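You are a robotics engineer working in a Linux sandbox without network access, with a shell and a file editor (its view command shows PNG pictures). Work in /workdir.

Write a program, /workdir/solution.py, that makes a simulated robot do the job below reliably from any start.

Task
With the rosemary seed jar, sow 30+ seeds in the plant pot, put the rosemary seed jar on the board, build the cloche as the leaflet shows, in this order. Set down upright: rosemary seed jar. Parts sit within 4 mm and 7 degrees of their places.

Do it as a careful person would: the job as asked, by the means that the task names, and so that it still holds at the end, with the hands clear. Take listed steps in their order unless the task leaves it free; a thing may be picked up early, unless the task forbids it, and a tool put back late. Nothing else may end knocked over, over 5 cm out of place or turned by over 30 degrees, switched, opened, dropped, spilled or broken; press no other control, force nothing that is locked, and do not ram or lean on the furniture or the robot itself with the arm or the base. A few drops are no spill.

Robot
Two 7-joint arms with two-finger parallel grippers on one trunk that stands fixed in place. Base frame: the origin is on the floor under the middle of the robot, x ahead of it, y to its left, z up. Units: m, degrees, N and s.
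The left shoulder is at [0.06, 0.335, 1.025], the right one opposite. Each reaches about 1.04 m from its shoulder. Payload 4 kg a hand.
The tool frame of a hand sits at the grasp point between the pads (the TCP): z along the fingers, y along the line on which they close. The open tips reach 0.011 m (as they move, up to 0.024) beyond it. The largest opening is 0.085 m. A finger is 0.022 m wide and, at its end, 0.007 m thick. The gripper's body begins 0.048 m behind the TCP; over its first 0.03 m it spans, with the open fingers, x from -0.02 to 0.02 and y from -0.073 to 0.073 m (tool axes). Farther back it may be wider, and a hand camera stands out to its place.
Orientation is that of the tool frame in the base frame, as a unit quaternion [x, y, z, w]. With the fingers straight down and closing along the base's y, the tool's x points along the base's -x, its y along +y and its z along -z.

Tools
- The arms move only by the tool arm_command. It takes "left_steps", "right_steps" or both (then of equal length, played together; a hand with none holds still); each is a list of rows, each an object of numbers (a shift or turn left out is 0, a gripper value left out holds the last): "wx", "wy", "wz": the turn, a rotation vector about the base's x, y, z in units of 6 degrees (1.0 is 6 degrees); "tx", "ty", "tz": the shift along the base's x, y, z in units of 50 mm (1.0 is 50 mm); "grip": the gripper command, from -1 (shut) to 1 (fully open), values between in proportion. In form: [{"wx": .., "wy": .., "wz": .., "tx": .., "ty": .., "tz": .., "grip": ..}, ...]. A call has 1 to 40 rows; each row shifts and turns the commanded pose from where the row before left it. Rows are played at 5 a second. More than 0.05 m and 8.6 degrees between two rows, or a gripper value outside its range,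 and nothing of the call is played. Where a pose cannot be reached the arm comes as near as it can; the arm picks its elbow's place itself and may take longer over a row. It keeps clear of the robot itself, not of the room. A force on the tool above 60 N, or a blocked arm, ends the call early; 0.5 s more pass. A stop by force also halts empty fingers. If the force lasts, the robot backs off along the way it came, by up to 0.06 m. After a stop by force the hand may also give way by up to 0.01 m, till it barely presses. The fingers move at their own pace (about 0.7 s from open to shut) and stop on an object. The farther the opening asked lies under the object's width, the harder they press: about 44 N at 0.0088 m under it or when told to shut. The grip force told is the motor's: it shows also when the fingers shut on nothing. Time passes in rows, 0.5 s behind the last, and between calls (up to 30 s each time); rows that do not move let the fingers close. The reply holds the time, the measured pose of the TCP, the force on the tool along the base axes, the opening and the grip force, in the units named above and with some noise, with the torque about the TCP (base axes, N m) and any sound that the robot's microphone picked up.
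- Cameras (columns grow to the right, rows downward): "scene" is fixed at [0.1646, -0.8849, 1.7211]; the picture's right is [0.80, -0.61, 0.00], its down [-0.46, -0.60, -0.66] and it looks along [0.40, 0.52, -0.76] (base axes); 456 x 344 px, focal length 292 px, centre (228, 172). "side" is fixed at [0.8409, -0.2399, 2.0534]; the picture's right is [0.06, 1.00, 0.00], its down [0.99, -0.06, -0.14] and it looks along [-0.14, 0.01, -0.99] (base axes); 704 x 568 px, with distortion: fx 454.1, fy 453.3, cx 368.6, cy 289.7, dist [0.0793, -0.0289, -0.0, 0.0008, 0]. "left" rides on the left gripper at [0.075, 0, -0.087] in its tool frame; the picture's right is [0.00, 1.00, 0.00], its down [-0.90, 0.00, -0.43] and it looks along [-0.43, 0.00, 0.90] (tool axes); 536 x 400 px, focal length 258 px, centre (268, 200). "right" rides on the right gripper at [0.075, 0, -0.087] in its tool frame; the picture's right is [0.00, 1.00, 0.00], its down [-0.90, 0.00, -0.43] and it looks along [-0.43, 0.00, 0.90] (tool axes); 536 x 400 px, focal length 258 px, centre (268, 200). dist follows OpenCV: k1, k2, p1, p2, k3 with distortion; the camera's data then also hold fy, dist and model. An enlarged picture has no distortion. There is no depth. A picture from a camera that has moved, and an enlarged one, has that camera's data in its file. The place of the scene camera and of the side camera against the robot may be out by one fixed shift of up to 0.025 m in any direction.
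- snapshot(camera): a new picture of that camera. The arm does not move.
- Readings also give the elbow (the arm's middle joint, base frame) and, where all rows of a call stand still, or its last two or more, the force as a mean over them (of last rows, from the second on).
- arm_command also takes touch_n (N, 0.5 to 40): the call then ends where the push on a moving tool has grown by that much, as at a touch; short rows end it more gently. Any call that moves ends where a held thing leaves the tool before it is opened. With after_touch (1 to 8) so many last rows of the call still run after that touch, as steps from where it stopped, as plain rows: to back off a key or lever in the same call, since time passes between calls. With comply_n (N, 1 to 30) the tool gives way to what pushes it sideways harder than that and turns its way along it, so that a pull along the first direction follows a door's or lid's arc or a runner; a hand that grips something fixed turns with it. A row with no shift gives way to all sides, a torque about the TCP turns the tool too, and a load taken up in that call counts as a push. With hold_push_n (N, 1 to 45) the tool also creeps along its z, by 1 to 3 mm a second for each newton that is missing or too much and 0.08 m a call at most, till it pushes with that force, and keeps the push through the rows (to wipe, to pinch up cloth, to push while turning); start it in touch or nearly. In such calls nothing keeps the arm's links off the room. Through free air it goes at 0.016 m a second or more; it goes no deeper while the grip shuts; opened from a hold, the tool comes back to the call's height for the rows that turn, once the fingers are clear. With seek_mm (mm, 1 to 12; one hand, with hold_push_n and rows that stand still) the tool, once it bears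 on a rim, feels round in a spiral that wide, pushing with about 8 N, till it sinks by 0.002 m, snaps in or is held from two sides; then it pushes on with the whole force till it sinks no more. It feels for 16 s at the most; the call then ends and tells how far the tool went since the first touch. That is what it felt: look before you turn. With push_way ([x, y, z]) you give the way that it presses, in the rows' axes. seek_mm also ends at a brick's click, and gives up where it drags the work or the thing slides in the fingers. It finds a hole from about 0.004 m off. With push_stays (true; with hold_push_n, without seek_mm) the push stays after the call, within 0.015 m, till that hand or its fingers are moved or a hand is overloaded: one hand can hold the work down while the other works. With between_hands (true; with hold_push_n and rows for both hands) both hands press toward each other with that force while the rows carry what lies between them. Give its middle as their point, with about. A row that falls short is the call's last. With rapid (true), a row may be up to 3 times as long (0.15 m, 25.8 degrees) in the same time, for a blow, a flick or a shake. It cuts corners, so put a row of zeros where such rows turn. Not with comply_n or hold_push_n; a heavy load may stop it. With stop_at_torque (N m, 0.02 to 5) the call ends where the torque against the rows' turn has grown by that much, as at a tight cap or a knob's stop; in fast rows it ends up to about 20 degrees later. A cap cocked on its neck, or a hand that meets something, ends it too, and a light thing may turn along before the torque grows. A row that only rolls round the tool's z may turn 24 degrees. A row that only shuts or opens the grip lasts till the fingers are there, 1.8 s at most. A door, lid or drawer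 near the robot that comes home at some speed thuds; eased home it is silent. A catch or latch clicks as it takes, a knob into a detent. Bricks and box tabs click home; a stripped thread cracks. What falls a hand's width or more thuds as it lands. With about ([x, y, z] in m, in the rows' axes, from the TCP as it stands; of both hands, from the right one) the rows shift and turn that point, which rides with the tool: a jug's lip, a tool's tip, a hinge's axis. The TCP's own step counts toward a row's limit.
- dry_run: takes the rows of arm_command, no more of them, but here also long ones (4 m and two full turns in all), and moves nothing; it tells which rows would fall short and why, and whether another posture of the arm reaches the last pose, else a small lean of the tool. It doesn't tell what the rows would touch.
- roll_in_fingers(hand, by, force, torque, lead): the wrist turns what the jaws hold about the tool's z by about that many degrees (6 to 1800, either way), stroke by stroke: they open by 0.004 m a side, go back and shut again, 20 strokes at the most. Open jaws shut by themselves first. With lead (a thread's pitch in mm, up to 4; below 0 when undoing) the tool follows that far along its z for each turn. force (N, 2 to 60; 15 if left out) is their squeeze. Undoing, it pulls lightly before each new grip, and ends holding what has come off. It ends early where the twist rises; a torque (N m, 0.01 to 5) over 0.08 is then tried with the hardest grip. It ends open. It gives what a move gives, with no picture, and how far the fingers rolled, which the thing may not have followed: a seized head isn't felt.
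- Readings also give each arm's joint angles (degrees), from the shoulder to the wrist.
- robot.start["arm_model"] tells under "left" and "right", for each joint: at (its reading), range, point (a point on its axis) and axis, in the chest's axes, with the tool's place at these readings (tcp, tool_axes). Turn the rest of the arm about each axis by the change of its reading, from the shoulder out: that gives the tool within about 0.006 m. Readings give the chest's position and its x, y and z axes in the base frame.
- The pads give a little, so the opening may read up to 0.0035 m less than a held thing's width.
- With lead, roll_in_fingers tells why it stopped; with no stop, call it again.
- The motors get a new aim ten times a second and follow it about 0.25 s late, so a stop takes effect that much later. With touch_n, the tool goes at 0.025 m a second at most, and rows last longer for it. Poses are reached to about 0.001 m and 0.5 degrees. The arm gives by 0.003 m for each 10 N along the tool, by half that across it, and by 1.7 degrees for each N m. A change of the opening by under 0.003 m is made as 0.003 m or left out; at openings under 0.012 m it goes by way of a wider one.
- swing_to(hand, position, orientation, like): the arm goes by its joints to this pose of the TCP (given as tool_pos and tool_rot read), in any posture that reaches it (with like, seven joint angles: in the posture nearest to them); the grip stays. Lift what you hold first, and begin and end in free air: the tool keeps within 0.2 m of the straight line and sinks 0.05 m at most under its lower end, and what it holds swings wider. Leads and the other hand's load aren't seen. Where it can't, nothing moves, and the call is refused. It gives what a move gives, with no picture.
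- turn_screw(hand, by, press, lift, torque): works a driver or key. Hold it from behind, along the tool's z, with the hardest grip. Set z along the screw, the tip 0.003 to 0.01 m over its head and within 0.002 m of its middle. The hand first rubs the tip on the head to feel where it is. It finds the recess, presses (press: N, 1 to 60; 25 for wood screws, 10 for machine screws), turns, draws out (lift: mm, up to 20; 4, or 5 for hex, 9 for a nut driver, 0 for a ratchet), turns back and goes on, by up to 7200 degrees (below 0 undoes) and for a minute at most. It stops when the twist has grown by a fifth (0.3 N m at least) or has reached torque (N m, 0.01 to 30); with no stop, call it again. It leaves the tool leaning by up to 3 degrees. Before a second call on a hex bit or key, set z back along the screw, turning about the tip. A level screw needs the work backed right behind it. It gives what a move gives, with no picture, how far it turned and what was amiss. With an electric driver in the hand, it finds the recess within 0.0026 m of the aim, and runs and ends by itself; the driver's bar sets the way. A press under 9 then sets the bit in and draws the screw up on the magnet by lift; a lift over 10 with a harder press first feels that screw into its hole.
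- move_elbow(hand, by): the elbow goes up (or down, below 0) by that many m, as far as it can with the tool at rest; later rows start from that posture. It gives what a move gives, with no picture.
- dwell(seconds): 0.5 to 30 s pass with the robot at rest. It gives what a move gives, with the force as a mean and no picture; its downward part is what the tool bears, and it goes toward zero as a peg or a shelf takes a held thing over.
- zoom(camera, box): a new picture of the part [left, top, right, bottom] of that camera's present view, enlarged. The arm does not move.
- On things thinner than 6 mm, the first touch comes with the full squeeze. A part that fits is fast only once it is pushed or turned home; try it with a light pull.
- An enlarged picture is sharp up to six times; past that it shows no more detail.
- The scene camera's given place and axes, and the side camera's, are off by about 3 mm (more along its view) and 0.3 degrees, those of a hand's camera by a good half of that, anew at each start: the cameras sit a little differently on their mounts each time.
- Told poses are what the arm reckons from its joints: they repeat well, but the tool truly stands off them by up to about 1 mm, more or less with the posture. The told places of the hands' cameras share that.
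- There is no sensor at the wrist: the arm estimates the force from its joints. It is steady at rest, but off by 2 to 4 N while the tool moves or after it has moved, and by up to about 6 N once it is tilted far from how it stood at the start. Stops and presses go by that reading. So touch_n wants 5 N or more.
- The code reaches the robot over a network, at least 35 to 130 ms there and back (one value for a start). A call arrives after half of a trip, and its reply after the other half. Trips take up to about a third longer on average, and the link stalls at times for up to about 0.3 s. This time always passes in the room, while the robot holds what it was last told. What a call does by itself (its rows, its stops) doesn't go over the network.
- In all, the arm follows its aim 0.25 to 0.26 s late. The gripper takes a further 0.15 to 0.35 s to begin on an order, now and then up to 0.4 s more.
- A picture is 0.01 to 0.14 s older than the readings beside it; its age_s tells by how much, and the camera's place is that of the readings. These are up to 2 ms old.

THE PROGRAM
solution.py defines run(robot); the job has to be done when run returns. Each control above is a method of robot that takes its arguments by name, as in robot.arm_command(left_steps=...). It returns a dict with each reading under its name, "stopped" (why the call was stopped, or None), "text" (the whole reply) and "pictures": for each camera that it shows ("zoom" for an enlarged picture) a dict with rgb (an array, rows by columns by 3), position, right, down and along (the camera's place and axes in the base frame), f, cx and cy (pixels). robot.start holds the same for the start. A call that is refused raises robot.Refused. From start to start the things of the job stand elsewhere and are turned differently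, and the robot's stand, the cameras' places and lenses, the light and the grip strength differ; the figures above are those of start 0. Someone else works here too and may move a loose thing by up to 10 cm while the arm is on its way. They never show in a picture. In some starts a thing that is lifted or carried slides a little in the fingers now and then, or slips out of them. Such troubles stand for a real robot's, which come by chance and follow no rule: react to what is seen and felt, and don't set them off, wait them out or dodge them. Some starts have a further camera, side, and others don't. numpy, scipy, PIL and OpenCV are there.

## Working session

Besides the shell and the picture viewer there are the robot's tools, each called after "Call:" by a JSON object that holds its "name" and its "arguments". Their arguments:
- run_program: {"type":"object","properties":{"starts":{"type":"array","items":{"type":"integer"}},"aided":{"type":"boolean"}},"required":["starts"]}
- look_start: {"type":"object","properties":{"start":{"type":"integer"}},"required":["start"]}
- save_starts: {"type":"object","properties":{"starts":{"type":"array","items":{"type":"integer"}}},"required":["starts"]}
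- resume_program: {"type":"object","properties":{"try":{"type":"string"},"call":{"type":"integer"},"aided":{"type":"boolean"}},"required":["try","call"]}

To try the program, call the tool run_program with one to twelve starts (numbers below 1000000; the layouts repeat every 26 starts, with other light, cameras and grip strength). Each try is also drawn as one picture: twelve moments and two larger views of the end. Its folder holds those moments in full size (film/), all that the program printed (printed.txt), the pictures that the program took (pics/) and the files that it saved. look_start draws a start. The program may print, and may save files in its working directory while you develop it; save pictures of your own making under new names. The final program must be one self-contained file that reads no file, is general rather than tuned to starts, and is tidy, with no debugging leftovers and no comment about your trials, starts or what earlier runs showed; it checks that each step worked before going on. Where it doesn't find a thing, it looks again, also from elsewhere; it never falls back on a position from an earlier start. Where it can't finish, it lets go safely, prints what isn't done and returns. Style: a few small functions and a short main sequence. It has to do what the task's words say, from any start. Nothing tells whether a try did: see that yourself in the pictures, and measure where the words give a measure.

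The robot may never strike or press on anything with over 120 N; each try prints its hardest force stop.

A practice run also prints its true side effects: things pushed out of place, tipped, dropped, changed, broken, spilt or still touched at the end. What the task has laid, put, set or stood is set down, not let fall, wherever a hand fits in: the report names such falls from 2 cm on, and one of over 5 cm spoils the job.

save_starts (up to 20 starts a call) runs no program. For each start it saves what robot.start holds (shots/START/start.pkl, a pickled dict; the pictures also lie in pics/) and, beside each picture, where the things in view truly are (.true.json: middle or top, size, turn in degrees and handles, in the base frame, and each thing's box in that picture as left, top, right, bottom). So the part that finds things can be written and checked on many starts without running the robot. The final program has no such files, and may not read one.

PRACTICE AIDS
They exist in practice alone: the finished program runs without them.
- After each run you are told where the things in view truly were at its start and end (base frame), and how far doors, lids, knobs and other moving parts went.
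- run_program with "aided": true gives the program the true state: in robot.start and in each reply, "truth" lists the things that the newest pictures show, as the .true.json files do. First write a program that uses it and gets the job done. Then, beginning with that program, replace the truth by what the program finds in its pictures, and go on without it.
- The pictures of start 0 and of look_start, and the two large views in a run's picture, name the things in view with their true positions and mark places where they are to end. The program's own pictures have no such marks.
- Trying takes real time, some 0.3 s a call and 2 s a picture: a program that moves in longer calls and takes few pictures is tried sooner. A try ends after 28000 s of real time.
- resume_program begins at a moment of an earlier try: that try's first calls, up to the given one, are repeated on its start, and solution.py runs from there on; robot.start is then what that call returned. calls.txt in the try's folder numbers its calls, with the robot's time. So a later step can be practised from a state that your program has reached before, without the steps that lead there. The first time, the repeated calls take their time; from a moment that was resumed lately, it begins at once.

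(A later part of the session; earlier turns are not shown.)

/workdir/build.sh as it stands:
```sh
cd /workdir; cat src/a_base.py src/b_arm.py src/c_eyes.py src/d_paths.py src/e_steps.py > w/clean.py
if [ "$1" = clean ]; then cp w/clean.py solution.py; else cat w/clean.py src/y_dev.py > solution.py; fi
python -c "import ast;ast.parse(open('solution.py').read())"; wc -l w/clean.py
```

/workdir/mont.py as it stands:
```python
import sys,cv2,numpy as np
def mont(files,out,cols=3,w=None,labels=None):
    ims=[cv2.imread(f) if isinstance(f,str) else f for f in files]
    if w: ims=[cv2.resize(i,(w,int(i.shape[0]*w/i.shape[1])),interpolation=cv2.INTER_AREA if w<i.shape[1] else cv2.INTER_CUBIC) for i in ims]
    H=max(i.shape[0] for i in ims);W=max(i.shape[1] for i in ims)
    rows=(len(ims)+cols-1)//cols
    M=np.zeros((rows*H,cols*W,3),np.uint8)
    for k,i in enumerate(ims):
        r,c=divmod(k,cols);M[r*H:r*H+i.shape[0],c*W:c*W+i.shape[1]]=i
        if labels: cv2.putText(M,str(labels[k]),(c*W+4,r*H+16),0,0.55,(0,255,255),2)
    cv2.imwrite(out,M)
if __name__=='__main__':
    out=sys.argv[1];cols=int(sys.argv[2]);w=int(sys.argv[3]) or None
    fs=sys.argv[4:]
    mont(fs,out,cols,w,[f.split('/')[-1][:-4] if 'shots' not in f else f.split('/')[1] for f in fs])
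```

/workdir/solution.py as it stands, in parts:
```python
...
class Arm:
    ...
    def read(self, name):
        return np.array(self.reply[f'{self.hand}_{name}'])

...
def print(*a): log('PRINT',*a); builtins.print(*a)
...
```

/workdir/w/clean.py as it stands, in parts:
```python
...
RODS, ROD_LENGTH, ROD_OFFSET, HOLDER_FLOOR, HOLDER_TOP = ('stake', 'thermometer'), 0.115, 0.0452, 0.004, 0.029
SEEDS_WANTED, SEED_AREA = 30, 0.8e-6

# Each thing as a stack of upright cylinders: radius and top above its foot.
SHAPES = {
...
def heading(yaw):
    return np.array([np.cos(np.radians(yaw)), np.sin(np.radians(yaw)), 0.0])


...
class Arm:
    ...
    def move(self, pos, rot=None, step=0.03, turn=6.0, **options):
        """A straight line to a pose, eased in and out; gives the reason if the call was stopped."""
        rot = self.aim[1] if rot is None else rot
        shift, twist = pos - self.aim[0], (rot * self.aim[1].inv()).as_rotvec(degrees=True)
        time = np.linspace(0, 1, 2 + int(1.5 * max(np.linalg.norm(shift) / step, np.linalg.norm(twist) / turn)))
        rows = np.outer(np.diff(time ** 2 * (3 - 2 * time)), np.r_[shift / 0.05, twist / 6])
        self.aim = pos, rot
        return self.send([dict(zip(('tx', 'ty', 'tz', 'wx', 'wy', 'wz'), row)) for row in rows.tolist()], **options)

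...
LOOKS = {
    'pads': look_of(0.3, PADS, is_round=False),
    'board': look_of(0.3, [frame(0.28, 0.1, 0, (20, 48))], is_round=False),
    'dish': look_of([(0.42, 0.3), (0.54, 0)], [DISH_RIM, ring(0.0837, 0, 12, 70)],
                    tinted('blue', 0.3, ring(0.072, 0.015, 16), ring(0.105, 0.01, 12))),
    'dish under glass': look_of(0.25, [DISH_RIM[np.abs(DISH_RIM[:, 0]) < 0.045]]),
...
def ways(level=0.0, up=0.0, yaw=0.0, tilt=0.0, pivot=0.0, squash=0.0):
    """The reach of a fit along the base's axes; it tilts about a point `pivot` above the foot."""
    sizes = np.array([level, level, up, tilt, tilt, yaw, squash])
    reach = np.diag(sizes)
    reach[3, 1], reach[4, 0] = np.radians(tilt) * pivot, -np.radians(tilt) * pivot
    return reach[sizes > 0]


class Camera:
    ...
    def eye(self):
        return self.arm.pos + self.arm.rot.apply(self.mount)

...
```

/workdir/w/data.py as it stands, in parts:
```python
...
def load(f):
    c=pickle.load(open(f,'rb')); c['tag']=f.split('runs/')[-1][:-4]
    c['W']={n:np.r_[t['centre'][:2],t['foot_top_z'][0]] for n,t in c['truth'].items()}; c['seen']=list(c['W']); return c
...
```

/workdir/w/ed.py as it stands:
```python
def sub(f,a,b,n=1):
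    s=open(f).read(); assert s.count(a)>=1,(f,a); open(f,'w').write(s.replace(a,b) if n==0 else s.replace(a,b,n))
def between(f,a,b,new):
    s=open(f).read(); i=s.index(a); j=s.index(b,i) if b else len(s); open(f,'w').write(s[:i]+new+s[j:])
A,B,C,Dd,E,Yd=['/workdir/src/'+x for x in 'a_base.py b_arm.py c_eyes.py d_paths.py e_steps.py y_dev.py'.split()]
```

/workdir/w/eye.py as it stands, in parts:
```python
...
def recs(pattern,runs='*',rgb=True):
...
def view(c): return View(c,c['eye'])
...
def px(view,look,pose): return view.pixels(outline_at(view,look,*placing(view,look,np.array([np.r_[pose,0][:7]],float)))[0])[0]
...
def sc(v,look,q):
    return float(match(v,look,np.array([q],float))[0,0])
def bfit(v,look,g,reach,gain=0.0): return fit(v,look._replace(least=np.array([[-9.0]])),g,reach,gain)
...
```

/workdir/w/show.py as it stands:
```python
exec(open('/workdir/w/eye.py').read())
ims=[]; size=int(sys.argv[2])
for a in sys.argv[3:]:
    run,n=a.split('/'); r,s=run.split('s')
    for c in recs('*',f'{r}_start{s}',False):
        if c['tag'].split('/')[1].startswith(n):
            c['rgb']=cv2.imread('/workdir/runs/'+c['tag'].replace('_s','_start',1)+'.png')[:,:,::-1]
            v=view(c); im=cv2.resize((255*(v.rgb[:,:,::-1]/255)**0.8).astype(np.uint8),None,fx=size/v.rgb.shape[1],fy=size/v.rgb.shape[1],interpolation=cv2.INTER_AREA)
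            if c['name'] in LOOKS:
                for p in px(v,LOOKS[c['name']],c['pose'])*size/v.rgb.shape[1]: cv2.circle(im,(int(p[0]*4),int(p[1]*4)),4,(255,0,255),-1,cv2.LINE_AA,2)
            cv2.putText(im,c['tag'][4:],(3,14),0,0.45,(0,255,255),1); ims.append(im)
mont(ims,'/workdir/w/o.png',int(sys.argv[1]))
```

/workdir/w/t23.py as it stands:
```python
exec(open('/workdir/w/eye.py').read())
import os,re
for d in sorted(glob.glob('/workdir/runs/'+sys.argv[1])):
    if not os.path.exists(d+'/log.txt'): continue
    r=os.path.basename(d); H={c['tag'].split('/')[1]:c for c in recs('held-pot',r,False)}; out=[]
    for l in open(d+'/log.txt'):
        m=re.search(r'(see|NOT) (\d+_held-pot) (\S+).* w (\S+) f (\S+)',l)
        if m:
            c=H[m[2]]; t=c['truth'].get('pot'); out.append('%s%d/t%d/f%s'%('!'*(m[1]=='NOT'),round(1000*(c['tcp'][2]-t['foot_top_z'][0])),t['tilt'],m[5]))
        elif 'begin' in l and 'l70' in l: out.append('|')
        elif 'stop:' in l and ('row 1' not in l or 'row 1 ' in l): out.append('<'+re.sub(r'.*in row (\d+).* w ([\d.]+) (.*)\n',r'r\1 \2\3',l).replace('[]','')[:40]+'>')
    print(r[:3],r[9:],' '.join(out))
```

Call:
{"name": "run_program", "arguments": {"starts": [72,73,74,75], "aided": true}}

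```text
start 72: the program ran to its end; ended at 79 s after 47 calls; force stops 0; side effects: none; picture: runs/038_start72/film.png
truly, at the start (base frame, m): rosemary seed jar middle [0.666, 0.416, 0.843], turned -79.0 degrees; plant pot middle [0.909, 0.007, 0.846], turned 99.0 degrees; board top [0.665, 0.063, 0.808], turned -86.0 degrees; cloche dish middle [0.665, 0.063, 0.826], turned -86.0 degrees; plant stake middle [0.605, 0.292, 0.869], turned -86.0 degrees; stem thermometer middle [0.697, 0.303, 0.869], turned -86.0 degrees; clear dome middle [0.678, -0.131, 0.901], turned -86.0 degrees; vent plug middle [0.705, 0.216, 0.82], turned -86.0 degrees; stake holder middle [0.65, 0.298, 0.823], turned -86.0 degrees
truly, at the end (base frame, m): rosemary seed jar middle [0.666, 0.416, 0.843], turned -79.0 degrees; plant pot middle [0.911, 0.005, 0.846], turned 98.0 degrees; board top [0.665, 0.063, 0.808], turned -86.0 degrees; cloche dish middle [0.665, 0.063, 0.826], turned -86.0 degrees; plant stake middle [0.605, 0.292, 0.869], turned -86.0 degrees; stem thermometer middle [0.697, 0.303, 0.869], turned -86.0 degrees; clear dome middle [0.678, -0.131, 0.901], turned -86.0 degrees; vent plug middle [0.705, 0.216, 0.82], turned -86.0 degrees; cloche board middle [0.665, 0.063, 0.804], turned -86.0 degrees; teaspoon middle [0.96, 0.275, 0.81], turned 7.0 degrees; wooden dibber middle [0.835, 0.351, 0.813], turned 82.0 degrees
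truly, parts that move: label drawer slides from 0 (shut) to 300 (open) mm: 0 at the start, 0 to 0 on the way, 0 at the end
variant rock fast

start 73: the program ran to its end; ended at 113 s after 51 calls; force stops 0; side effects: none; picture: runs/038_start73/film.png
truly, at the start (base frame, m): rosemary seed jar middle [0.651, 0.405, 0.843], turned -90.0 degrees; plant pot middle [0.882, -0.076, 0.846], turned -137.0 degrees; board top [0.617, 0.039, 0.808], turned 87.0 degrees; cloche dish middle [0.617, 0.039, 0.826], turned 87.0 degrees; plant stake middle [0.65, -0.2, 0.869], turned 87.0 degrees; stem thermometer middle [0.563, -0.196, 0.869], turned 87.0 degrees; clear dome middle [0.626, 0.234, 0.901], turned 87.0 degrees; vent plug middle [0.56, -0.108, 0.82], turned 87.0 degrees; stake holder middle [0.606, -0.195, 0.823], turned 87.0 degrees; cloche board middle [0.617, 0.039, 0.804], turned 87.0 degrees
truly, at the end (base frame, m): rosemary seed jar middle [0.651, 0.405, 0.843], turned -90.0 degrees; plant pot middle [0.887, -0.076, 0.846], turned -138.0 degrees; board top [0.617, 0.039, 0.808], turned 87.0 degrees; cloche dish middle [0.617, 0.039, 0.826], turned 87.0 degrees; plant stake middle [0.65, -0.2, 0.869], turned 87.0 degrees; stem thermometer middle [0.563, -0.196, 0.869], turned 87.0 degrees; clear dome middle [0.626, 0.234, 0.901], turned 87.0 degrees; vent plug middle [0.56, -0.108, 0.82], turned 87.0 degrees; mister nozzle middle [0.888, -0.388, 0.974], turned to 90.0 degrees (shut 0.0, open 90.0); plant label middle [0.795, -0.25, 0.804], turned -80.0 degrees; mister trigger middle [0.888, -0.396, 0.933], turned to -0.0 degrees (shut 0.0, open 20.0); stake holder middle [0.606, -0.195, 0.823], turned 87.0 degrees; cloche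 board middle [0.617, 0.039, 0.804], turned 87.0 degrees; spray head middle [0.888, -0.434, 0.896], turned -90.0 degrees
truly, parts that move: mister nozzle turns from 0 (shut) to 90 (open) degrees: 90 at the start, 90 to 90 on the way, 90 at the end; mister trigger turns from 0 (shut) to 20 (open) degrees: -0 at the start, -0 to -0 on the way, -0 at the end; label drawer slides from 0 (shut) to 300 (open) mm: 0 at the start, 0 to 0 on the way, 0 at the end
variant rock slow

start 74: the program crashed; ended at 72 s after 38 calls; force stops 0; side effects: pot is still touched; picture: runs/038_start74/film.png
truly, at the start (base frame, m): rosemary seed jar middle [0.585, 0.297, 0.843], turned -85.0 degrees; plant pot middle [0.781, -0.086, 0.846], turned -79.0 degrees; board top [0.56, -0.089, 0.808], turned -88.0 degrees; cloche dish middle [0.56, -0.089, 0.826], turned -88.0 degrees; plant stake middle [0.506, 0.142, 0.869], turned -88.0 degrees; stem thermometer middle [0.599, 0.151, 0.869], turned -88.0 degrees; clear dome middle [0.567, -0.283, 0.901], turned -88.0 degrees; vent plug middle [0.604, 0.063, 0.82], turned -88.0 degrees; stake holder middle [0.551, 0.146, 0.823], turned -88.0 degrees; cloche board middle [0.56, -0.089, 0.804], turned -88.0 degrees
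truly, at the end (base frame, m): rosemary seed jar middle [0.585, 0.297, 0.843], turned -85.0 degrees; plant pot middle [0.554, -0.085, 0.894], turned -80.0 degrees; board top [0.56, -0.089, 0.808], turned -88.0 degrees; cloche dish middle [0.56, -0.089, 0.826], turned -88.0 degrees; plant stake middle [0.506, 0.142, 0.869], turned -88.0 degrees; stem thermometer middle [0.599, 0.151, 0.869], turned -88.0 degrees; clear dome middle [0.567, -0.283, 0.901], turned -88.0 degrees; vent plug middle [0.604, 0.063, 0.82], turned -88.0 degrees; cloche board middle [0.56, -0.089, 0.804], turned -88.0 degrees; label drawer middle [0.621, -0.05, 0.689], slid to 0.0 (shut 0.0, open 0.3); stake holder middle [0.551, 0.146, 0.823], turned -88.0 degrees; plant label middle [0.745, -0.35, 0.804], turned -80.0 degrees; wooden dibber middle [0.735, 0.251, 0.813], turned 82.0 degrees; teaspoon middle [0.86, 0.175, 0.81], turned 7.0 degrees
truly, parts that move: label drawer slides from 0 (shut) to 300 (open) mm: 0 at the start, 0 to 0 on the way, 0 at the end
Traceback (most recent call last):
  File "solution.py", line 1268, in run
    arm.aim=arm.aim[0]+sh,arm.aim[1]; arm.send(rows); inspect(arm)
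                                                      ~~~~~~~^^^^^
  File "solution.py", line 1218, in g
    try: r=f(*a,**k)
           ~^^^^^^^^
  File "solution.py", line 832, in inspect
    raise Setback(f'the {name} has slipped')
<run_path>.Setback: the pot has slipped

start 75: the program crashed; ended at 72 s after 38 calls; force stops 0; side effects: pot broken; spilled 62 ml or g; something was spilt; picture: runs/038_start75/film.png
truly, at the start (base frame, m): rosemary seed jar middle [0.661, 0.225, 0.843], turned -88.0 degrees; plant pot middle [0.828, -0.019, 0.846], turned -112.0 degrees; board top [0.609, -0.117, 0.808], turned -91.0 degrees; cloche dish middle [0.609, -0.117, 0.826], turned -91.0 degrees; plant stake middle [0.567, 0.117, 0.869], turned -91.0 degrees; stem thermometer middle [0.66, 0.12, 0.869], turned -91.0 degrees; clear dome middle [0.606, -0.312, 0.901], turned -91.0 degrees; vent plug middle [0.661, 0.033, 0.82], turned -91.0 degrees; cloche board middle [0.609, -0.117, 0.804], turned -91.0 degrees; stake holder middle [0.613, 0.118, 0.823], turned -91.0 degrees
truly, at the end (base frame, m): rosemary seed jar middle [0.661, 0.225, 0.843], turned -88.0 degrees; plant pot middle [0.754, 0.014, 0.842], turned -124.0 degrees; board top [0.609, -0.117, 0.808], turned -91.0 degrees; cloche dish middle [0.609, -0.117, 0.826], turned -91.0 degrees; plant stake middle [0.567, 0.117, 0.869], turned -91.0 degrees; stem thermometer middle [0.66, 0.12, 0.869], turned -91.0 degrees; clear dome middle [0.606, -0.312, 0.901], turned -91.0 degrees; vent plug middle [0.661, 0.033, 0.82], turned -91.0 degrees; cloche board middle [0.609, -0.117, 0.804], turned -91.0 degrees; label drawer middle [0.671, -0.1, 0.689], slid to 0.0 (shut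 0.0, open 0.3); stake holder middle [0.613, 0.118, 0.823], turned -91.0 degrees; plant label middle [0.795, -0.4, 0.804], turned -80.0 degrees; wooden dibber middle [0.785, 0.201, 0.813], turned 82.0 degrees; teaspoon middle [0.91, 0.125, 0.81], turned 7.0 degrees; soil tamper middle [0.875, 0.23, 0.839], turned -90.0 degrees
truly, parts that move: label drawer slides from 0 (shut) to 300 (open) mm: 0 at the start, 0 to 0 on the way, 0 at the end
Traceback (most recent call last):
  File "solution.py", line 1268, in run
    arm.aim=arm.aim[0]+sh,arm.aim[1]; arm.send(rows); inspect(arm)
                                                      ~~~~~~~^^^^^
  File "solution.py", line 1218, in g
    try: r=f(*a,**k)
           ~^^^^^^^^
  File "solution.py", line 832, in inspect
    raise Setback(f'the {name} has slipped')
<run_path>.Setback: the pot has slipped
```

```bash
cd /workdir; python w/t23.py '038*'; grep -E "stop|held-pot" runs/038_start7[45]/log.txt | cut -c1-190; for r in 026_start63 027_start69 027_start71 027_start72 030_start71; do echo $r; grep -E "held-pot|stop.* w 0.07" runs/$r/log.txt | sed -E 's/err \[[^]]*\]//' | cut -c1-110; done
```

```text
038 72 | 47/t0/f3.5 49/t1/f2.6 49/t1/f3.1
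038 73 | 46/t0/f1.6 51/t3/f2.3 51/t3/f1.8
038 74 | 46/t0/f4.2 !93/t20/f9.6 !93/t20/f9.6
038 75 | 47/t0/f3.5 <   64 c35 stop: None F [0.8, -1.8, 1.5] > !145/t76/f0.1 !145/t76/f0.1
runs/038_start74/log.txt:   64 c33   see 016_held-pot 0.78 1.00 d [1.7 -1.4 -0.8] err [1.1 -1.7 0.0] tilt 0.8/0 w 77.6 f 4.2
runs/038_start74/log.txt:   72 c37   NOT 017_held-pot 0.12 0.39 d [-1.8 -7.7 -3.3] err [12.6 -10.9 43.8] tilt 6.4/20 w 79.2 f 9.6
runs/038_start74/log.txt:   72 c38   NOT 018_held-pot 0.44 0.84 d [-22.2 12.0 -20.0] err [1.4 -5.8 27.1] tilt 18.8/20 w 79.2 f 9.6
runs/038_start75/log.txt:   51 c32   see 017_held-pot 0.80 1.00 d [2.9 1.4 -0.6] err [1.7 0.5 0.1] tilt 1.1/0 w 77.5 f 3.5
runs/038_start75/log.txt:   64 c35 stop: None F [0.8, -1.8, 1.5] w 0.0795 ['heard: crack']
runs/038_start75/log.txt:   72 c37   NOT 018_held-pot 0.12 0.33 d [3.7 -11.3 9.3] err [-141.0 -130.8 107.0] tilt 7.7/76 w 73.3 f 0.1
runs/038_start75/log.txt:   72 c38   NOT 019_held-pot 0.26 0.33 d [-36.9 0.7 -20.0] err [-162.6 -121.3 77.6] tilt 16.9/76 w 73.3 f 0.1
026_start63
   64 c34 stop: stopped in row 3 (right hand): the held thing left the tool; F [-0.6, -0.8, 2.2] w 0.073 ['hea
   66 c36   NOT 017_held-pot 0.32 0.59 d [-12.5 -4.3 -8.0]  tilt 6.1/3 w 74.1
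   66 c37   NOT 018_held-pot 0.35 0.81 d [-1.9 -1.5 -16.0]  tilt 6.3/3 w 74.1
   73 c41 stop: stopped in row 15 (right hand): the force on the tool change F [-0.4, -1.1, 1.7] w 0.0737 []
  165 c98   see 040_held-pot 0.77 1.00 d [0.1 0.2 -4.3]  tilt 1.1/1 w 74.5
  172 c102   NOT 041_held-pot 0.36 1.00 d [-2.8 4.9 -8.0]  tilt 7.4/6 w 74.9
  172 c103   see 042_held-pot 0.72 1.00 d [-1.4 1.8 -10.7]  tilt 4.1/7 w 74.9
  176 c117   see 049_held-pot 0.72 1.00 d [-0.7 0.6 -0.3]  tilt 0.6/4 w 74.9
  187 c123   see 050_held-pot 0.65 1.00 d [3.8 -1.8 3.0]  tilt 0.8/0 w 74.9
027_start69
  356 c188   see 052_held-pot 0.79 1.00 d [0.8 -1.1 -0.0]  tilt 0.6/0 w 77.2
  362 c192   see 053_held-pot 0.73 1.00 d [0.1 -0.0 -0.0]  tilt 0.2/1 w 76.8
  381 c209 stop: stopped in row 17 (right hand): the held thing left the tool F [-0.9, -0.3, 3.7] w 0.0772 []
  413 c234 stop: stopped in row 1 (right hand): the held thing left the tool; F [-1.6, 0.1, 1.1] w 0.0772 []
  414 c236   see 068_held-pot 0.80 1.00 d [1.9 -2.0 -0.8]  tilt 0.5/0 w 77.2
  416 c238   see 069_held-pot 0.82 1.00 d [0.3 0.4 -0.6]  tilt 0.3/0 w 77.2
  422 c242   see 070_held-pot 0.68 1.00 d [5.2 -2.0 -5.3]  tilt 4.1/3 w 77.5
  426 c248   see 072_held-pot 0.66 1.00 d [-1.0 1.3 -0.7]  tilt 1.8/3 w 77.5
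  432 c252   see 073_held-pot 0.67 1.00 d [-1.2 -0.2 4.3]  tilt 0.7/0 w 77.5
027_start71
  288 c142   see 041_held-pot 0.76 1.00 d [0.5 -0.6 0.3]  tilt 0.3/0 w 77.2
  295 c146   see 042_held-pot 0.79 1.00 d [-0.3 0.3 -0.1]  tilt 0.4/0 w 77.2
  346 c188   see 057_held-pot 0.73 1.00 d [-0.3 -1.1 0.4]  tilt 0.4/0 w 77.6
  353 c192   see 058_held-pot 0.73 1.00 d [5.5 -1.1 -0.9]  tilt 5.4/7 w 77.6
  357 c205   see 065_held-pot 0.69 1.00 d [0.6 -1.0 -0.2]  tilt 0.9/2 w 77.6
  370 c210 stop: stopped in row 13 (right hand): the force on the tool change F [0.9, -1.2, -1.4] w 0.0772 []
  370 c211   see 066_held-pot 0.69 1.00 d [-1.7 0.4 5.5]  tilt 2.0/0 w 77.2
027_start72
  282 c145   see 041_held-pot 0.82 1.00 d [1.2 -0.4 -0.0]  tilt 0.4/0 w 77.3
  288 c149   see 042_held-pot 0.80 1.00 d [-0.1 0.1 -0.1]  tilt 0.2/0 w 77.3
  343 c184   see 052_held-pot 0.81 1.00 d [2.5 -2.8 -0.3]  tilt 0.4/0 w 77.3
  349 c188   see 053_held-pot 0.66 1.00 d [9.9 0.5 -1.8]  tilt 7.8/11 w 77.3
  354 c194   see 055_held-pot 0.75 1.00 d [1.0 0.1 -0.1]  tilt 3.9/3 w 77.3
  362 c199 stop: stopped in row 13 (left hand): the held thing left the tool; F [-1.4, 2.2, -0.2] w 0.0773 []
  362 c200   see 056_held-pot 0.74 1.00 d [-1.6 -0.2 6.9]  tilt 1.3/0 w 77.3
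030_start71
   51 c32   see 016_held-pot 0.72 1.00 d [2.3 -2.4 -0.5]  tilt 1.2/0 w 77.6 f 3.8
   58 c36   see 017_held-pot 0.72 1.00 d [-0.3 0.6 0.0]  tilt 0.6/1 w 77.6 f 4.3
  108 c71   see 026_held-pot 0.69 1.00 d [3.2 -2.1 -0.8]  tilt 1.3/0 w 78.0 f 4.5
  115 c75   see 027_held-pot 0.70 1.00 d [-0.3 0.5 -0.2]  tilt 0.3/1 w 78.0 f 4.9
  130 c83 stop: stopped in row 17 (right hand): the force on the tool change F [0.7, -1.2, -0.5] w 0.078 []
  164 c110   see 036_held-pot 0.71 1.00 d [2.4 -1.4 -1.2]  tilt 0.9/0 w 78.0 f 3.7
  171 c114   see 037_held-pot 0.77 1.00 d [-3.1 1.9 -3.6]  tilt 4.5/5 w 78.4 f 3.8
  175 c119   see 038_held-pot 0.75 1.00 d [-0.3 -0.4 0.0]  tilt 0.1/1 w 78.4 f 3.6
  183 c124 stop: stopped in row 13 (right hand): the force on the tool change F [0.5, -2.2, -1.7] w 0.0784 []
  183 c125   see 039_held-pot 0.73 1.00 d [0.7 -0.1 0.5]  tilt 0.7/0 w 78.4 f 3.9
```

```bash
cd /workdir; grep begin runs/036_start71/log.txt; cat > w/x7.py <<'EOF'
import numpy as np
HAND,SHIFT,STEP,WAIT=%s
def run(robot):
    if WAIT: robot.dwell(seconds=WAIT)
    sh=np.array(SHIFT); n=2+int(1.5*np.linalg.norm(sh)/STEP); t=np.linspace(0,1,n)
    rows=[dict(zip(('tx','ty','tz'),(d*sh/0.05).tolist())) for d in np.diff(t*t*(3-2*t))]
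    for i in range(0,len(rows),40):
        r=robot.arm_command(**{HAND+'_steps':rows[i:i+40]}); print(r['stopped'],r[HAND+'_width'],r[HAND+'_finger_force'])
    robot.dwell(seconds=2); print(STEP,WAIT)
EOF
cat > w/mk7.sh <<'EOF'
python -c "import sys;open('/workdir/solution.py','w').write(open('/workdir/w/x7.py').read()%sys.argv[1])" "$1"
EOF
sh w/mk7.sh "'left',(-0.243,-0.067,0.0),0.018,0"
```

```text
   19 c3 begin ('right', 'y0 l36', ['l0', 'r0', 'l1'])
   34 c17 begin ('right', 'y-24 l70', ['l1', 'r0'])
```

Call:
{"name": "resume_program", "arguments": {"try": "035_start79", "call": 97, "aided": true}}

```text
start 79: the program ran to its end; ended at 191 s after 2 calls; force stops 0; side effects: pot is still touched; picture: runs/039_start79/film.png
truly, at the start (base frame, m): rosemary seed jar middle [0.695, 0.283, 0.843], turned -87.0 degrees; plant pot middle [0.911, 0.024, 0.846], turned 121.0 degrees; board top [0.668, -0.043, 0.808], turned -90.0 degrees; cloche dish middle [0.668, -0.043, 0.826], turned -90.0 degrees; plant stake middle [0.621, 0.19, 0.869], turned -90.0 degrees; stem thermometer middle [0.714, 0.195, 0.869], turned -89.0 degrees; clear dome middle [0.67, -0.237, 0.901], turned -90.0 degrees; vent plug middle [0.717, 0.108, 0.82], turned -90.0 degrees; cloche board middle [0.668, -0.043, 0.804], turned -90.0 degrees
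truly, at the end (base frame, m): rosemary seed jar middle [0.606, 0.095, 0.851], turned -15.0 degrees; plant pot middle [0.657, -0.046, 0.904], turned 119.0 degrees; board top [0.668, -0.043, 0.808], turned -90.0 degrees; cloche dish middle [0.668, -0.043, 0.826], turned -90.0 degrees; plant stake middle [0.621, 0.19, 0.869], turned -90.0 degrees; stem thermometer middle [0.714, 0.196, 0.869], turned -89.0 degrees; clear dome middle [0.67, -0.238, 0.901], turned -90.0 degrees; vent plug middle [0.717, 0.108, 0.82], turned -90.0 degrees; cloche board middle [0.668, -0.043, 0.804], turned -90.0 degrees; label drawer middle [0.721, -0.05, 0.689], slid to 0.0 (shut 0.0, open 0.3); stake holder middle [0.666, 0.192, 0.823], turned -90.0 degrees; wooden dibber middle [0.835, 0.251, 0.813], turned 82.0 degrees; plant label middle [0.845, -0.35, 0.804], turned -80.0 degrees; teaspoon middle [0.96, 0.175, 0.81], turned 7.0 degrees; soil tamper middle [0.925, 0.28, 0.839], turned -90.0 degrees
truly, parts that move: seed drawer slides from 0 (shut) to 300 (open) mm: 0 at the start, 0 to 0 on the way, 0 at the end; kitchen scale tare button slides from 0 (shut) to 2 (open) mm: -0 at the start, -0 to -0 on the way, -0 at the end; label drawer slides from 0 (shut) to 300 (open) mm: 0 at the start, 0 to 0 on the way, 0 at the end
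None 0.0796 8.8
0.018 0
```

```bash
cd /workdir; sh w/mk7.sh "'left',(0.0,0.0,0.0),0.018,0"
```

```text
(no output)
```

Call:
{"name": "resume_program", "arguments": {"try": "035_start79", "call": 99, "aided": true}}

```text
start 79: the program ran to its end; ended at 193 s after 2 calls; force stops 0; side effects: spilled 3 ml or g; pot is still touched; something was spilt; picture: runs/040_start79/film.png
truly, at the start (base frame, m): rosemary seed jar middle [0.695, 0.283, 0.843], turned -87.0 degrees; plant pot middle [0.911, 0.024, 0.846], turned 121.0 degrees; board top [0.668, -0.043, 0.808], turned -90.0 degrees; cloche dish middle [0.668, -0.043, 0.826], turned -90.0 degrees; plant stake middle [0.621, 0.19, 0.869], turned -90.0 degrees; stem thermometer middle [0.714, 0.195, 0.869], turned -89.0 degrees; clear dome middle [0.67, -0.237, 0.901], turned -90.0 degrees; vent plug middle [0.717, 0.108, 0.82], turned -90.0 degrees; cloche board middle [0.668, -0.043, 0.804], turned -90.0 degrees
truly, at the end (base frame, m): rosemary seed jar middle [0.606, 0.095, 0.851], turned -15.0 degrees; plant pot middle [0.666, -0.043, 0.904], turned 131.0 degrees; board top [0.668, -0.043, 0.808], turned -90.0 degrees; cloche dish middle [0.668, -0.043, 0.826], turned -90.0 degrees; plant stake middle [0.621, 0.19, 0.869], turned -90.0 degrees; stem thermometer middle [0.714, 0.196, 0.869], turned -89.0 degrees; clear dome middle [0.67, -0.238, 0.901], turned -90.0 degrees; vent plug middle [0.717, 0.108, 0.82], turned -90.0 degrees; cloche board middle [0.668, -0.043, 0.804], turned -90.0 degrees; label drawer middle [0.721, -0.05, 0.689], slid to 0.0 (shut 0.0, open 0.3); stake holder middle [0.666, 0.192, 0.823], turned -90.0 degrees; wooden dibber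 middle [0.835, 0.251, 0.813], turned 82.0 degrees; plant label middle [0.845, -0.35, 0.804], turned -80.0 degrees; teaspoon middle [0.96, 0.175, 0.81], turned 7.0 degrees; soil tamper middle [0.925, 0.28, 0.839], turned -90.0 degrees
truly, parts that move: label drawer slides from 0 (shut) to 300 (open) mm: 0 at the start, 0 to 0 on the way, 0 at the end
None 0.0796 8.8
0.018 0
```

```bash
cd /workdir; python - <<'EOF'
import pickle
for n in('031','032'):
    c=pickle.load(open(f'runs/035_start79/{n}_held-pot.pkl','rb')); print(c['tcp'].tolist(),c['quat'].tolist())
c=pickle.load(open(f'runs/035_start79/032_held-pot.pkl','rb'))
open('w/x7.py','w').write('''import numpy as np
from scipy.spatial.transform import Rotation as Rot
STEP,WAIT,TURN=%%s
HAND,P,Q='left',%s,%s
def run(robot):
    s=robot.start; sh=np.array(P)-s[HAND+'_tool_pos']; tw=TURN*(Rot.from_quat(Q)*Rot.from_quat(s[HAND+'_tool_rot']).inv()).as_rotvec(degrees=True)
    if WAIT: robot.dwell(seconds=WAIT)
    n=2+int(1.5*np.linalg.norm(sh)/STEP); t=np.linspace(0,1,n)
    rows=[dict(zip(('tx','ty','tz','wx','wy','wz'),(d*np.r_[sh/0.05,tw/6]).tolist())) for d in np.diff(t*t*(3-2*t))]
    for i in range(0,len(rows),40):
        r=robot.arm_command(**{HAND+'_steps':rows[i:i+40]})
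    robot.dwell(seconds=2); print(STEP,WAIT,sh.round(3),tw.round(1))
'''%(c['tcp'].tolist(),c['quat'].tolist()))
EOF
sh w/mk7.sh "0.018,0,1"
```

```text
[0.9081, 0.0212, 0.8712] [0.8160208087959399, 0.0, 0.5780147395637907, 0.0030000765029262496]
[0.6649, -0.0429, 0.9244] [0.7659138395393053, 0.0799910015184653, 0.6349285745528184, -0.06199302617681061]
```

Call:
{"name": "resume_program", "arguments": {"try": "035_start79", "call": 97, "aided": true}}

```text
start 79: the program ran to its end; ended at 191 s after 2 calls; force stops 0; side effects: pot is still touched; picture: runs/041_start79/film.png
truly, at the start (base frame, m): rosemary seed jar middle [0.695, 0.283, 0.843], turned -87.0 degrees; plant pot middle [0.911, 0.024, 0.846], turned 121.0 degrees; board top [0.668, -0.043, 0.808], turned -90.0 degrees; cloche dish middle [0.668, -0.043, 0.826], turned -90.0 degrees; plant stake middle [0.621, 0.19, 0.869], turned -90.0 degrees; stem thermometer middle [0.714, 0.195, 0.869], turned -89.0 degrees; clear dome middle [0.67, -0.237, 0.901], turned -90.0 degrees; vent plug middle [0.717, 0.108, 0.82], turned -90.0 degrees; cloche board middle [0.668, -0.043, 0.804], turned -90.0 degrees
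truly, at the end (base frame, m): rosemary seed jar middle [0.606, 0.095, 0.851], turned -15.0 degrees; plant pot middle [0.666, -0.042, 0.904], turned 131.0 degrees; board top [0.668, -0.043, 0.808], turned -90.0 degrees; cloche dish middle [0.668, -0.043, 0.826], turned -90.0 degrees; plant stake middle [0.621, 0.19, 0.869], turned -90.0 degrees; stem thermometer middle [0.714, 0.196, 0.869], turned -89.0 degrees; clear dome middle [0.67, -0.238, 0.901], turned -90.0 degrees; vent plug middle [0.717, 0.108, 0.82], turned -90.0 degrees; cloche board middle [0.668, -0.043, 0.804], turned -90.0 degrees; label drawer middle [0.721, -0.05, 0.689], slid to 0.0 (shut 0.0, open 0.3); stake holder middle [0.666, 0.192, 0.823], turned -90.0 degrees; wooden dibber middle [0.835, 0.251, 0.813], turned 82.0 degrees; plant label middle [0.845, -0.35, 0.804], turned -80.0 degrees; teaspoon middle [0.96, 0.175, 0.81], turned 7.0 degrees; soil tamper middle [0.925, 0.28, 0.839], turned -90.0 degrees
truly, parts that move: label drawer slides from 0 (shut) to 300 (open) mm: 0 at the start, 0 to 0 on the way, 0 at the end
0.018 0 [-0.234 -0.063  0.   ] [-0.1 -0.1 12.2]
```

```bash
cd /workdir; cat > w/x7.py <<'EOF'
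import numpy as np
from scipy.spatial.transform import Rotation as Rot
STEP,WAIT=%s
HAND,P,Q='left',[0.6649, -0.0429, 0.9244],[0.7659138395393053, 0.0799910015184653, 0.6349285745528184, -0.06199302617681061]
def leg(sh,tw,step):
    n=2+int(1.5*np.linalg.norm(sh)/step); t=np.linspace(0,1,n)
    return [dict(zip(('tx','ty','tz','wx','wy','wz'),(d*np.r_[np.array(sh)/0.05,np.array(tw)/6]).tolist())) for d in np.diff(t*t*(3-2*t))]
def run(robot):
    rows=leg((-0.009,-0.001,0.053),(0,-8.4,0),0.015)+[{}]*int(5*WAIT)+leg((-0.234,-0.063,0),(0,0,12.2),STEP)
    for i in range(0,len(rows),40):
        r=robot.arm_command(**{HAND+'_steps':rows[i:i+40]})
    robot.dwell(seconds=2); print(STEP,WAIT,r['left_tool_rot'],Q)
EOF
sh w/mk7.sh "0.018,0"
```

```text
(no output)
```

Call:
{"name": "resume_program", "arguments": {"try": "035_start79", "call": 96, "aided": true}}

```text
start 79: the program ran to its end; ended at 190 s after 2 calls; force stops 0; side effects: spilled 3 ml or g; pot is still touched; something was spilt; picture: runs/042_start79/film.png
truly, at the start (base frame, m): rosemary seed jar middle [0.695, 0.283, 0.843], turned -87.0 degrees; plant pot middle [0.911, 0.024, 0.846], turned 121.0 degrees; board top [0.668, -0.043, 0.808], turned -90.0 degrees; cloche dish middle [0.668, -0.043, 0.826], turned -90.0 degrees; plant stake middle [0.621, 0.19, 0.869], turned -90.0 degrees; stem thermometer middle [0.714, 0.195, 0.869], turned -89.0 degrees; clear dome middle [0.67, -0.237, 0.901], turned -90.0 degrees; vent plug middle [0.717, 0.108, 0.82], turned -90.0 degrees; cloche board middle [0.668, -0.043, 0.804], turned -90.0 degrees
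truly, at the end (base frame, m): rosemary seed jar middle [0.606, 0.095, 0.851], turned -15.0 degrees; plant pot middle [0.666, -0.042, 0.901], turned 131.0 degrees; board top [0.668, -0.043, 0.808], turned -90.0 degrees; cloche dish middle [0.668, -0.043, 0.826], turned -90.0 degrees; plant stake middle [0.621, 0.19, 0.869], turned -90.0 degrees; stem thermometer middle [0.714, 0.196, 0.869], turned -89.0 degrees; clear dome middle [0.67, -0.238, 0.901], turned -90.0 degrees; vent plug middle [0.717, 0.108, 0.82], turned -90.0 degrees; cloche board middle [0.668, -0.043, 0.804], turned -90.0 degrees; label drawer middle [0.721, -0.05, 0.689], slid to 0.0 (shut 0.0, open 0.3); stake holder middle [0.666, 0.192, 0.823], turned -90.0 degrees; wooden dibber middle [0.835, 0.251, 0.813], turned 82.0 degrees; plant label middle [0.845, -0.35, 0.804], turned -80.0 degrees; teaspoon middle [0.96, 0.175, 0.81], turned 7.0 degrees; soil tamper middle [0.925, 0.28, 0.839], turned -90.0 degrees
truly, parts that move: seed drawer slides from 0 (shut) to 300 (open) mm: 0 at the start, 0 to 0 on the way, 0 at the end; kitchen scale tare button slides from 0 (shut) to 2 (open) mm: -0 at the start, -0 to -0 on the way, -0 at the end; label drawer slides from 0 (shut) to 300 (open) mm: 0 at the start, 0 to 0 on the way, 0 at the end
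0.018 0 [0.769, 0.079, 0.631, -0.066] [0.7659138395393053, 0.0799910015184653, 0.6349285745528184, -0.06199302617681061]
```

```bash
cd /workdir; sh w/mk7.sh "0.005,0"
```

```text
(no output)
```

Call:
{"name": "resume_program", "arguments": {"try": "035_start79", "call": 96, "aided": true}}

```text
start 79: the program ran to its end; ended at 201 s after 3 calls; force stops 0; side effects: pot is still touched; picture: runs/043_start79/film.png
truly, at the start (base frame, m): rosemary seed jar middle [0.695, 0.283, 0.843], turned -87.0 degrees; plant pot middle [0.911, 0.024, 0.846], turned 121.0 degrees; board top [0.668, -0.043, 0.808], turned -90.0 degrees; cloche dish middle [0.668, -0.043, 0.826], turned -90.0 degrees; plant stake middle [0.621, 0.19, 0.869], turned -90.0 degrees; stem thermometer middle [0.714, 0.195, 0.869], turned -89.0 degrees; clear dome middle [0.67, -0.237, 0.901], turned -90.0 degrees; vent plug middle [0.717, 0.108, 0.82], turned -90.0 degrees; cloche board middle [0.668, -0.043, 0.804], turned -90.0 degrees
truly, at the end (base frame, m): rosemary seed jar middle [0.606, 0.095, 0.851], turned -15.0 degrees; plant pot middle [0.665, -0.042, 0.901], turned 131.0 degrees; board top [0.668, -0.043, 0.808], turned -90.0 degrees; cloche dish middle [0.668, -0.043, 0.826], turned -90.0 degrees; plant stake middle [0.621, 0.19, 0.869], turned -90.0 degrees; stem thermometer middle [0.714, 0.196, 0.869], turned -89.0 degrees; clear dome middle [0.67, -0.238, 0.901], turned -90.0 degrees; vent plug middle [0.717, 0.108, 0.82], turned -90.0 degrees; cloche board middle [0.668, -0.043, 0.804], turned -90.0 degrees; label drawer middle [0.721, -0.05, 0.689], slid to 0.0 (shut 0.0, open 0.3); stake holder middle [0.666, 0.192, 0.823],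 turned -90.0 degrees; wooden dibber middle [0.835, 0.251, 0.813], turned 82.0 degrees; plant label middle [0.845, -0.35, 0.804], turned -80.0 degrees; teaspoon middle [0.96, 0.175, 0.81], turned 7.0 degrees; soil tamper middle [0.925, 0.28, 0.839], turned -90.0 degrees
truly, parts that move: label drawer slides from 0 (shut) to 300 (open) mm: 0 at the start, 0 to 0 on the way, 0 at the end
0.005 0 [0.77, 0.079, 0.63, -0.066] [0.7659138395393053, 0.0799910015184653, 0.6349285745528184, -0.06199302617681061]
```

```bash
cd /workdir; sh w/mk7.sh "0.018,3"
```

```text
(no output)
```

Call:
{"name": "resume_program", "arguments": {"try": "035_start79", "call": 96, "aided": true}}

```text
start 79: the program ran to its end; ended at 194 s after 3 calls; force stops 0; side effects: spilled 4 ml or g; pot is still touched; something was spilt; picture: runs/044_start79/film.png
truly, at the start (base frame, m): rosemary seed jar middle [0.695, 0.283, 0.843], turned -87.0 degrees; plant pot middle [0.911, 0.024, 0.846], turned 121.0 degrees; board top [0.668, -0.043, 0.808], turned -90.0 degrees; cloche dish middle [0.668, -0.043, 0.826], turned -90.0 degrees; plant stake middle [0.621, 0.19, 0.869], turned -90.0 degrees; stem thermometer middle [0.714, 0.195, 0.869], turned -89.0 degrees; clear dome middle [0.67, -0.237, 0.901], turned -90.0 degrees; vent plug middle [0.717, 0.108, 0.82], turned -90.0 degrees; cloche board middle [0.668, -0.043, 0.804], turned -90.0 degrees
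truly, at the end (base frame, m): rosemary seed jar middle [0.606, 0.095, 0.851], turned -15.0 degrees; plant pot middle [0.666, -0.043, 0.901], turned 131.0 degrees; board top [0.668, -0.043, 0.808], turned -90.0 degrees; cloche dish middle [0.668, -0.043, 0.826], turned -90.0 degrees; plant stake middle [0.621, 0.19, 0.869], turned -90.0 degrees; stem thermometer middle [0.714, 0.196, 0.869], turned -89.0 degrees; clear dome middle [0.67, -0.238, 0.901], turned -90.0 degrees; vent plug middle [0.717, 0.108, 0.82], turned -90.0 degrees; cloche board middle [0.668, -0.043, 0.804], turned -90.0 degrees; label drawer middle [0.721, -0.05, 0.689], slid to 0.0 (shut 0.0, open 0.3); stake holder middle [0.666, 0.192, 0.823], turned -90.0 degrees; wooden dibber middle [0.835, 0.251, 0.813], turned 82.0 degrees; plant label middle [0.845, -0.35, 0.804], turned -80.0 degrees; teaspoon middle [0.96, 0.175, 0.81], turned 7.0 degrees; soil tamper middle [0.925, 0.28, 0.839], turned -90.0 degrees
truly, parts that move: label drawer slides from 0 (shut) to 300 (open) mm: 0 at the start, 0 to 0 on the way, 0 at the end
0.018 3 [0.768, 0.08, 0.631, -0.067] [0.7659138395393053, 0.0799910015184653, 0.6349285745528184, -0.06199302617681061]
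```

```bash
cd /workdir; python - <<'EOF'
exec(open('w/ed.py').read())
sub(A,"SEEDS_WANTED, SEED_AREA = 30, 0.8e-6\n","SEEDS_WANTED, SEED_AREA = 30, 0.8e-6\nPOT_PACE = 0.005  # per row; any faster, and the squeezed pot may lose soil\n")
sub(B,"""        rot = self.aim[1] if rot is None else rot
        shift, twist =""","""        rot = self.aim[1] if rot is None else rot
        step = min(step, POT_PACE) if self.load and self.load.name == 'pot' else step
        shift, twist =""")
EOF
sh build.sh; python w/show.py 3 520 035s91/065 035s91/083 034s77/065
cat > w/t28.py <<'EOF'
exec(open('/workdir/w/eye.py').read())
import os
out=[]
for d in sorted(glob.glob('/workdir/runs/0[23]*')):
    r=os.path.basename(d)
    if r[:3]<'024' or not glob.glob(d+'/*dish-under*'): continue
    R=[c for c in recs('*',r,False) if c.get('err') is not None]
    i=[k for k,c in enumerate(R) if c['name']=='dish under glass']
    if not i: continue
    i=i[0]; last=lambda n:[c for c in R[:i] if c['name']==n and c['ok']][-1:]
    s,t,h,p=last('stake socket'),last('thermometer socket'),last('held dome'),last('pot')
    if not(s and t and h): continue
    g=R[i]; e=lambda c:1000*c['err'][:2]; mid=(e(s[0])+e(t[0]))/2; far=e(g)-1000*(g['pose']-g['guess'])[:2]
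    out.append(np.r_[e(g)-e(h[0]),mid-e(h[0]),far-e(h[0]),e(g)-mid,g['shares'][0]])
    if np.linalg.norm(out[-1][:2])>3 or np.linalg.norm(out[-1][2:4])>3: print(r,out[-1].round(1))
o=np.array(out); print(len(o),'glass-dome, sockets-dome, far-dome, glass-sockets\nmedian',np.median(o,0),'\nsd',o.std(0))
for k in range(4): print(np.percentile(np.linalg.norm(o[:,2*k:2*k+2],axis=1),[50,75,90,97,100]))
print(np.percentile(np.linalg.norm((o[:,0:2]+o[:,2:4])/2,axis=1),[50,75,90,97,100]))
EOF
python w/t28.py
```

```text
1148 w/clean.py
033_start69 [-2.  -2.2 -2.8 -1.2  1.  -2.2  0.8 -0.9  0.6]
035_start79 [ 3.1  1.5  1.1  1.9  0.2  1.1  2.  -0.3  0.3]
035_start91 [ 9.1  6.4 -1.1  0.6 -0.8  3.5 10.2  5.8  0.3]
43 glass-dome, sockets-dome, far-dome, glass-sockets
median [0.27 0.04 0.07 0.09 0.86 0.62 0.48 0.01 0.41] 
sd [1.65 1.29 1.06 0.99 1.62 1.81 1.82 1.31 0.06]
[ 1.03  1.39  2.53  3.31 11.15]
[1.33 1.67 1.95 2.36 3.08]
[2.26 3.01 3.73 4.76 6.06]
[ 1.23  1.81  2.21  2.51 11.8 ]
[0.95 1.41 2.01 2.89 5.31]
```

View /workdir/w/o.png

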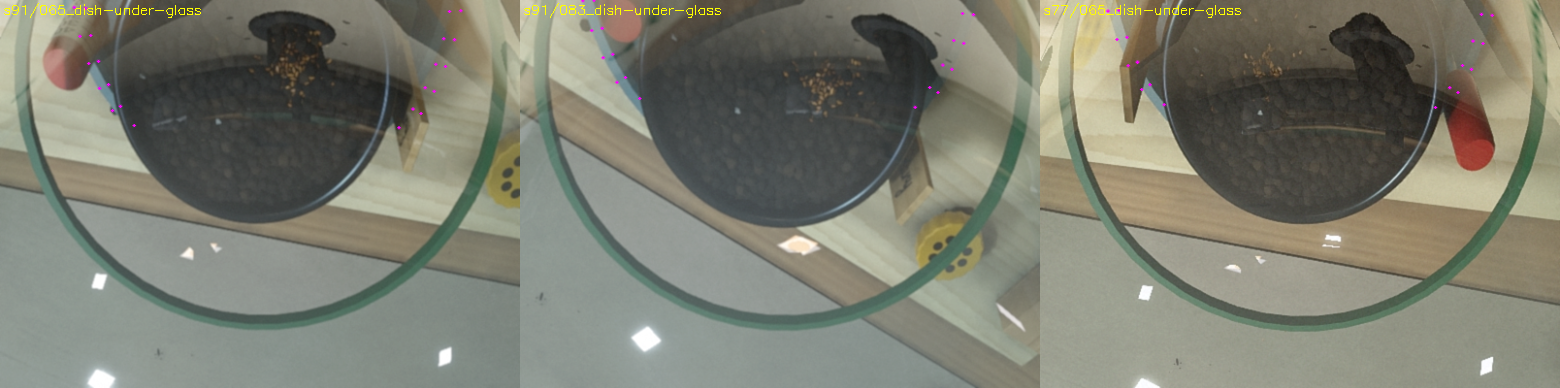

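```bash
cd /workdir; cat > w/t29.py <<'EOF'
exec(open('/workdir/w/eye.py').read())
import os
out=[]; rg=np.random.default_rng(0)
for d in sorted(glob.glob('/workdir/runs/0[23]*')):
    r=os.path.basename(d)
    if r[:3]<'024' or not glob.glob(d+'/*dish-under*'): continue
    R=[c for c in recs('*',r,False) if c.get('err') is not None]
    i=[k for k,c in enumerate(R) if c['name']=='dish under glass']
    if not i: continue
    i=i[0]; last=lambda n:[c for c in R[:i] if c['name']==n and c['ok']][-1:]
    s,t,h=last('stake socket'),last('thermometer socket'),last('held dome')
    if not(s and t and h): continue
    g=R[i]; g['rgb']=cv2.imread('/workdir/runs/'+g['tag'].replace('_s','_start',1)+'.png')[:,:,::-1]; v=view(g)
    mid=(s[0]['pose'][:2]+t[0]['pose'][:2])/2; true=g['pose'][:2]-g['err'][:2]+h[0]['err'][:2]
    q=g['guess'].copy(); q[:2]=mid; L=LOOKS['dish under glass']
    u=px(v,L,q); W=np.array(v.rgb.shape[1::-1]); L=L._replace(outline=L.outline[((u>0)&(u<W)).all(1)])
    p=bfit(v,L,q,ways(0.003)); f=[]
    for k in range(4):
        a=rg.uniform(0,360); qq=q.copy(); qq[:3]+=rg.uniform(0.015,0.04)*heading(a); f.append(sc(v,L,bfit(v,L,qq,ways(0.003))))
    out.append(np.r_[1000*np.linalg.norm([p[:2]-true,mid-true,(p[:2]+mid)/2-true],axis=1),sc(v,L,p),f])
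o=np.array(out); print(len(o))
for k in range(3): print(['glass','sockets','mean'][k],np.percentile(o[:,k],[50,75,90,97,100]))
print('true',np.sort(o[:,3])[:8]); print('false',np.percentile(o[:,4:],[50,75,90,97,100]))
EOF
python w/t29.py
```

```text
43
glass [1.02 1.36 1.99 2.6  2.96]
sockets [1.36 1.64 1.84 2.63 3.08]
mean [0.95 1.4  1.62 2.1  2.96]
true [0.23 0.28 0.29 0.3  0.33 0.33 0.35 0.35]
false [0.1  0.17 0.2  0.24 0.33]
```

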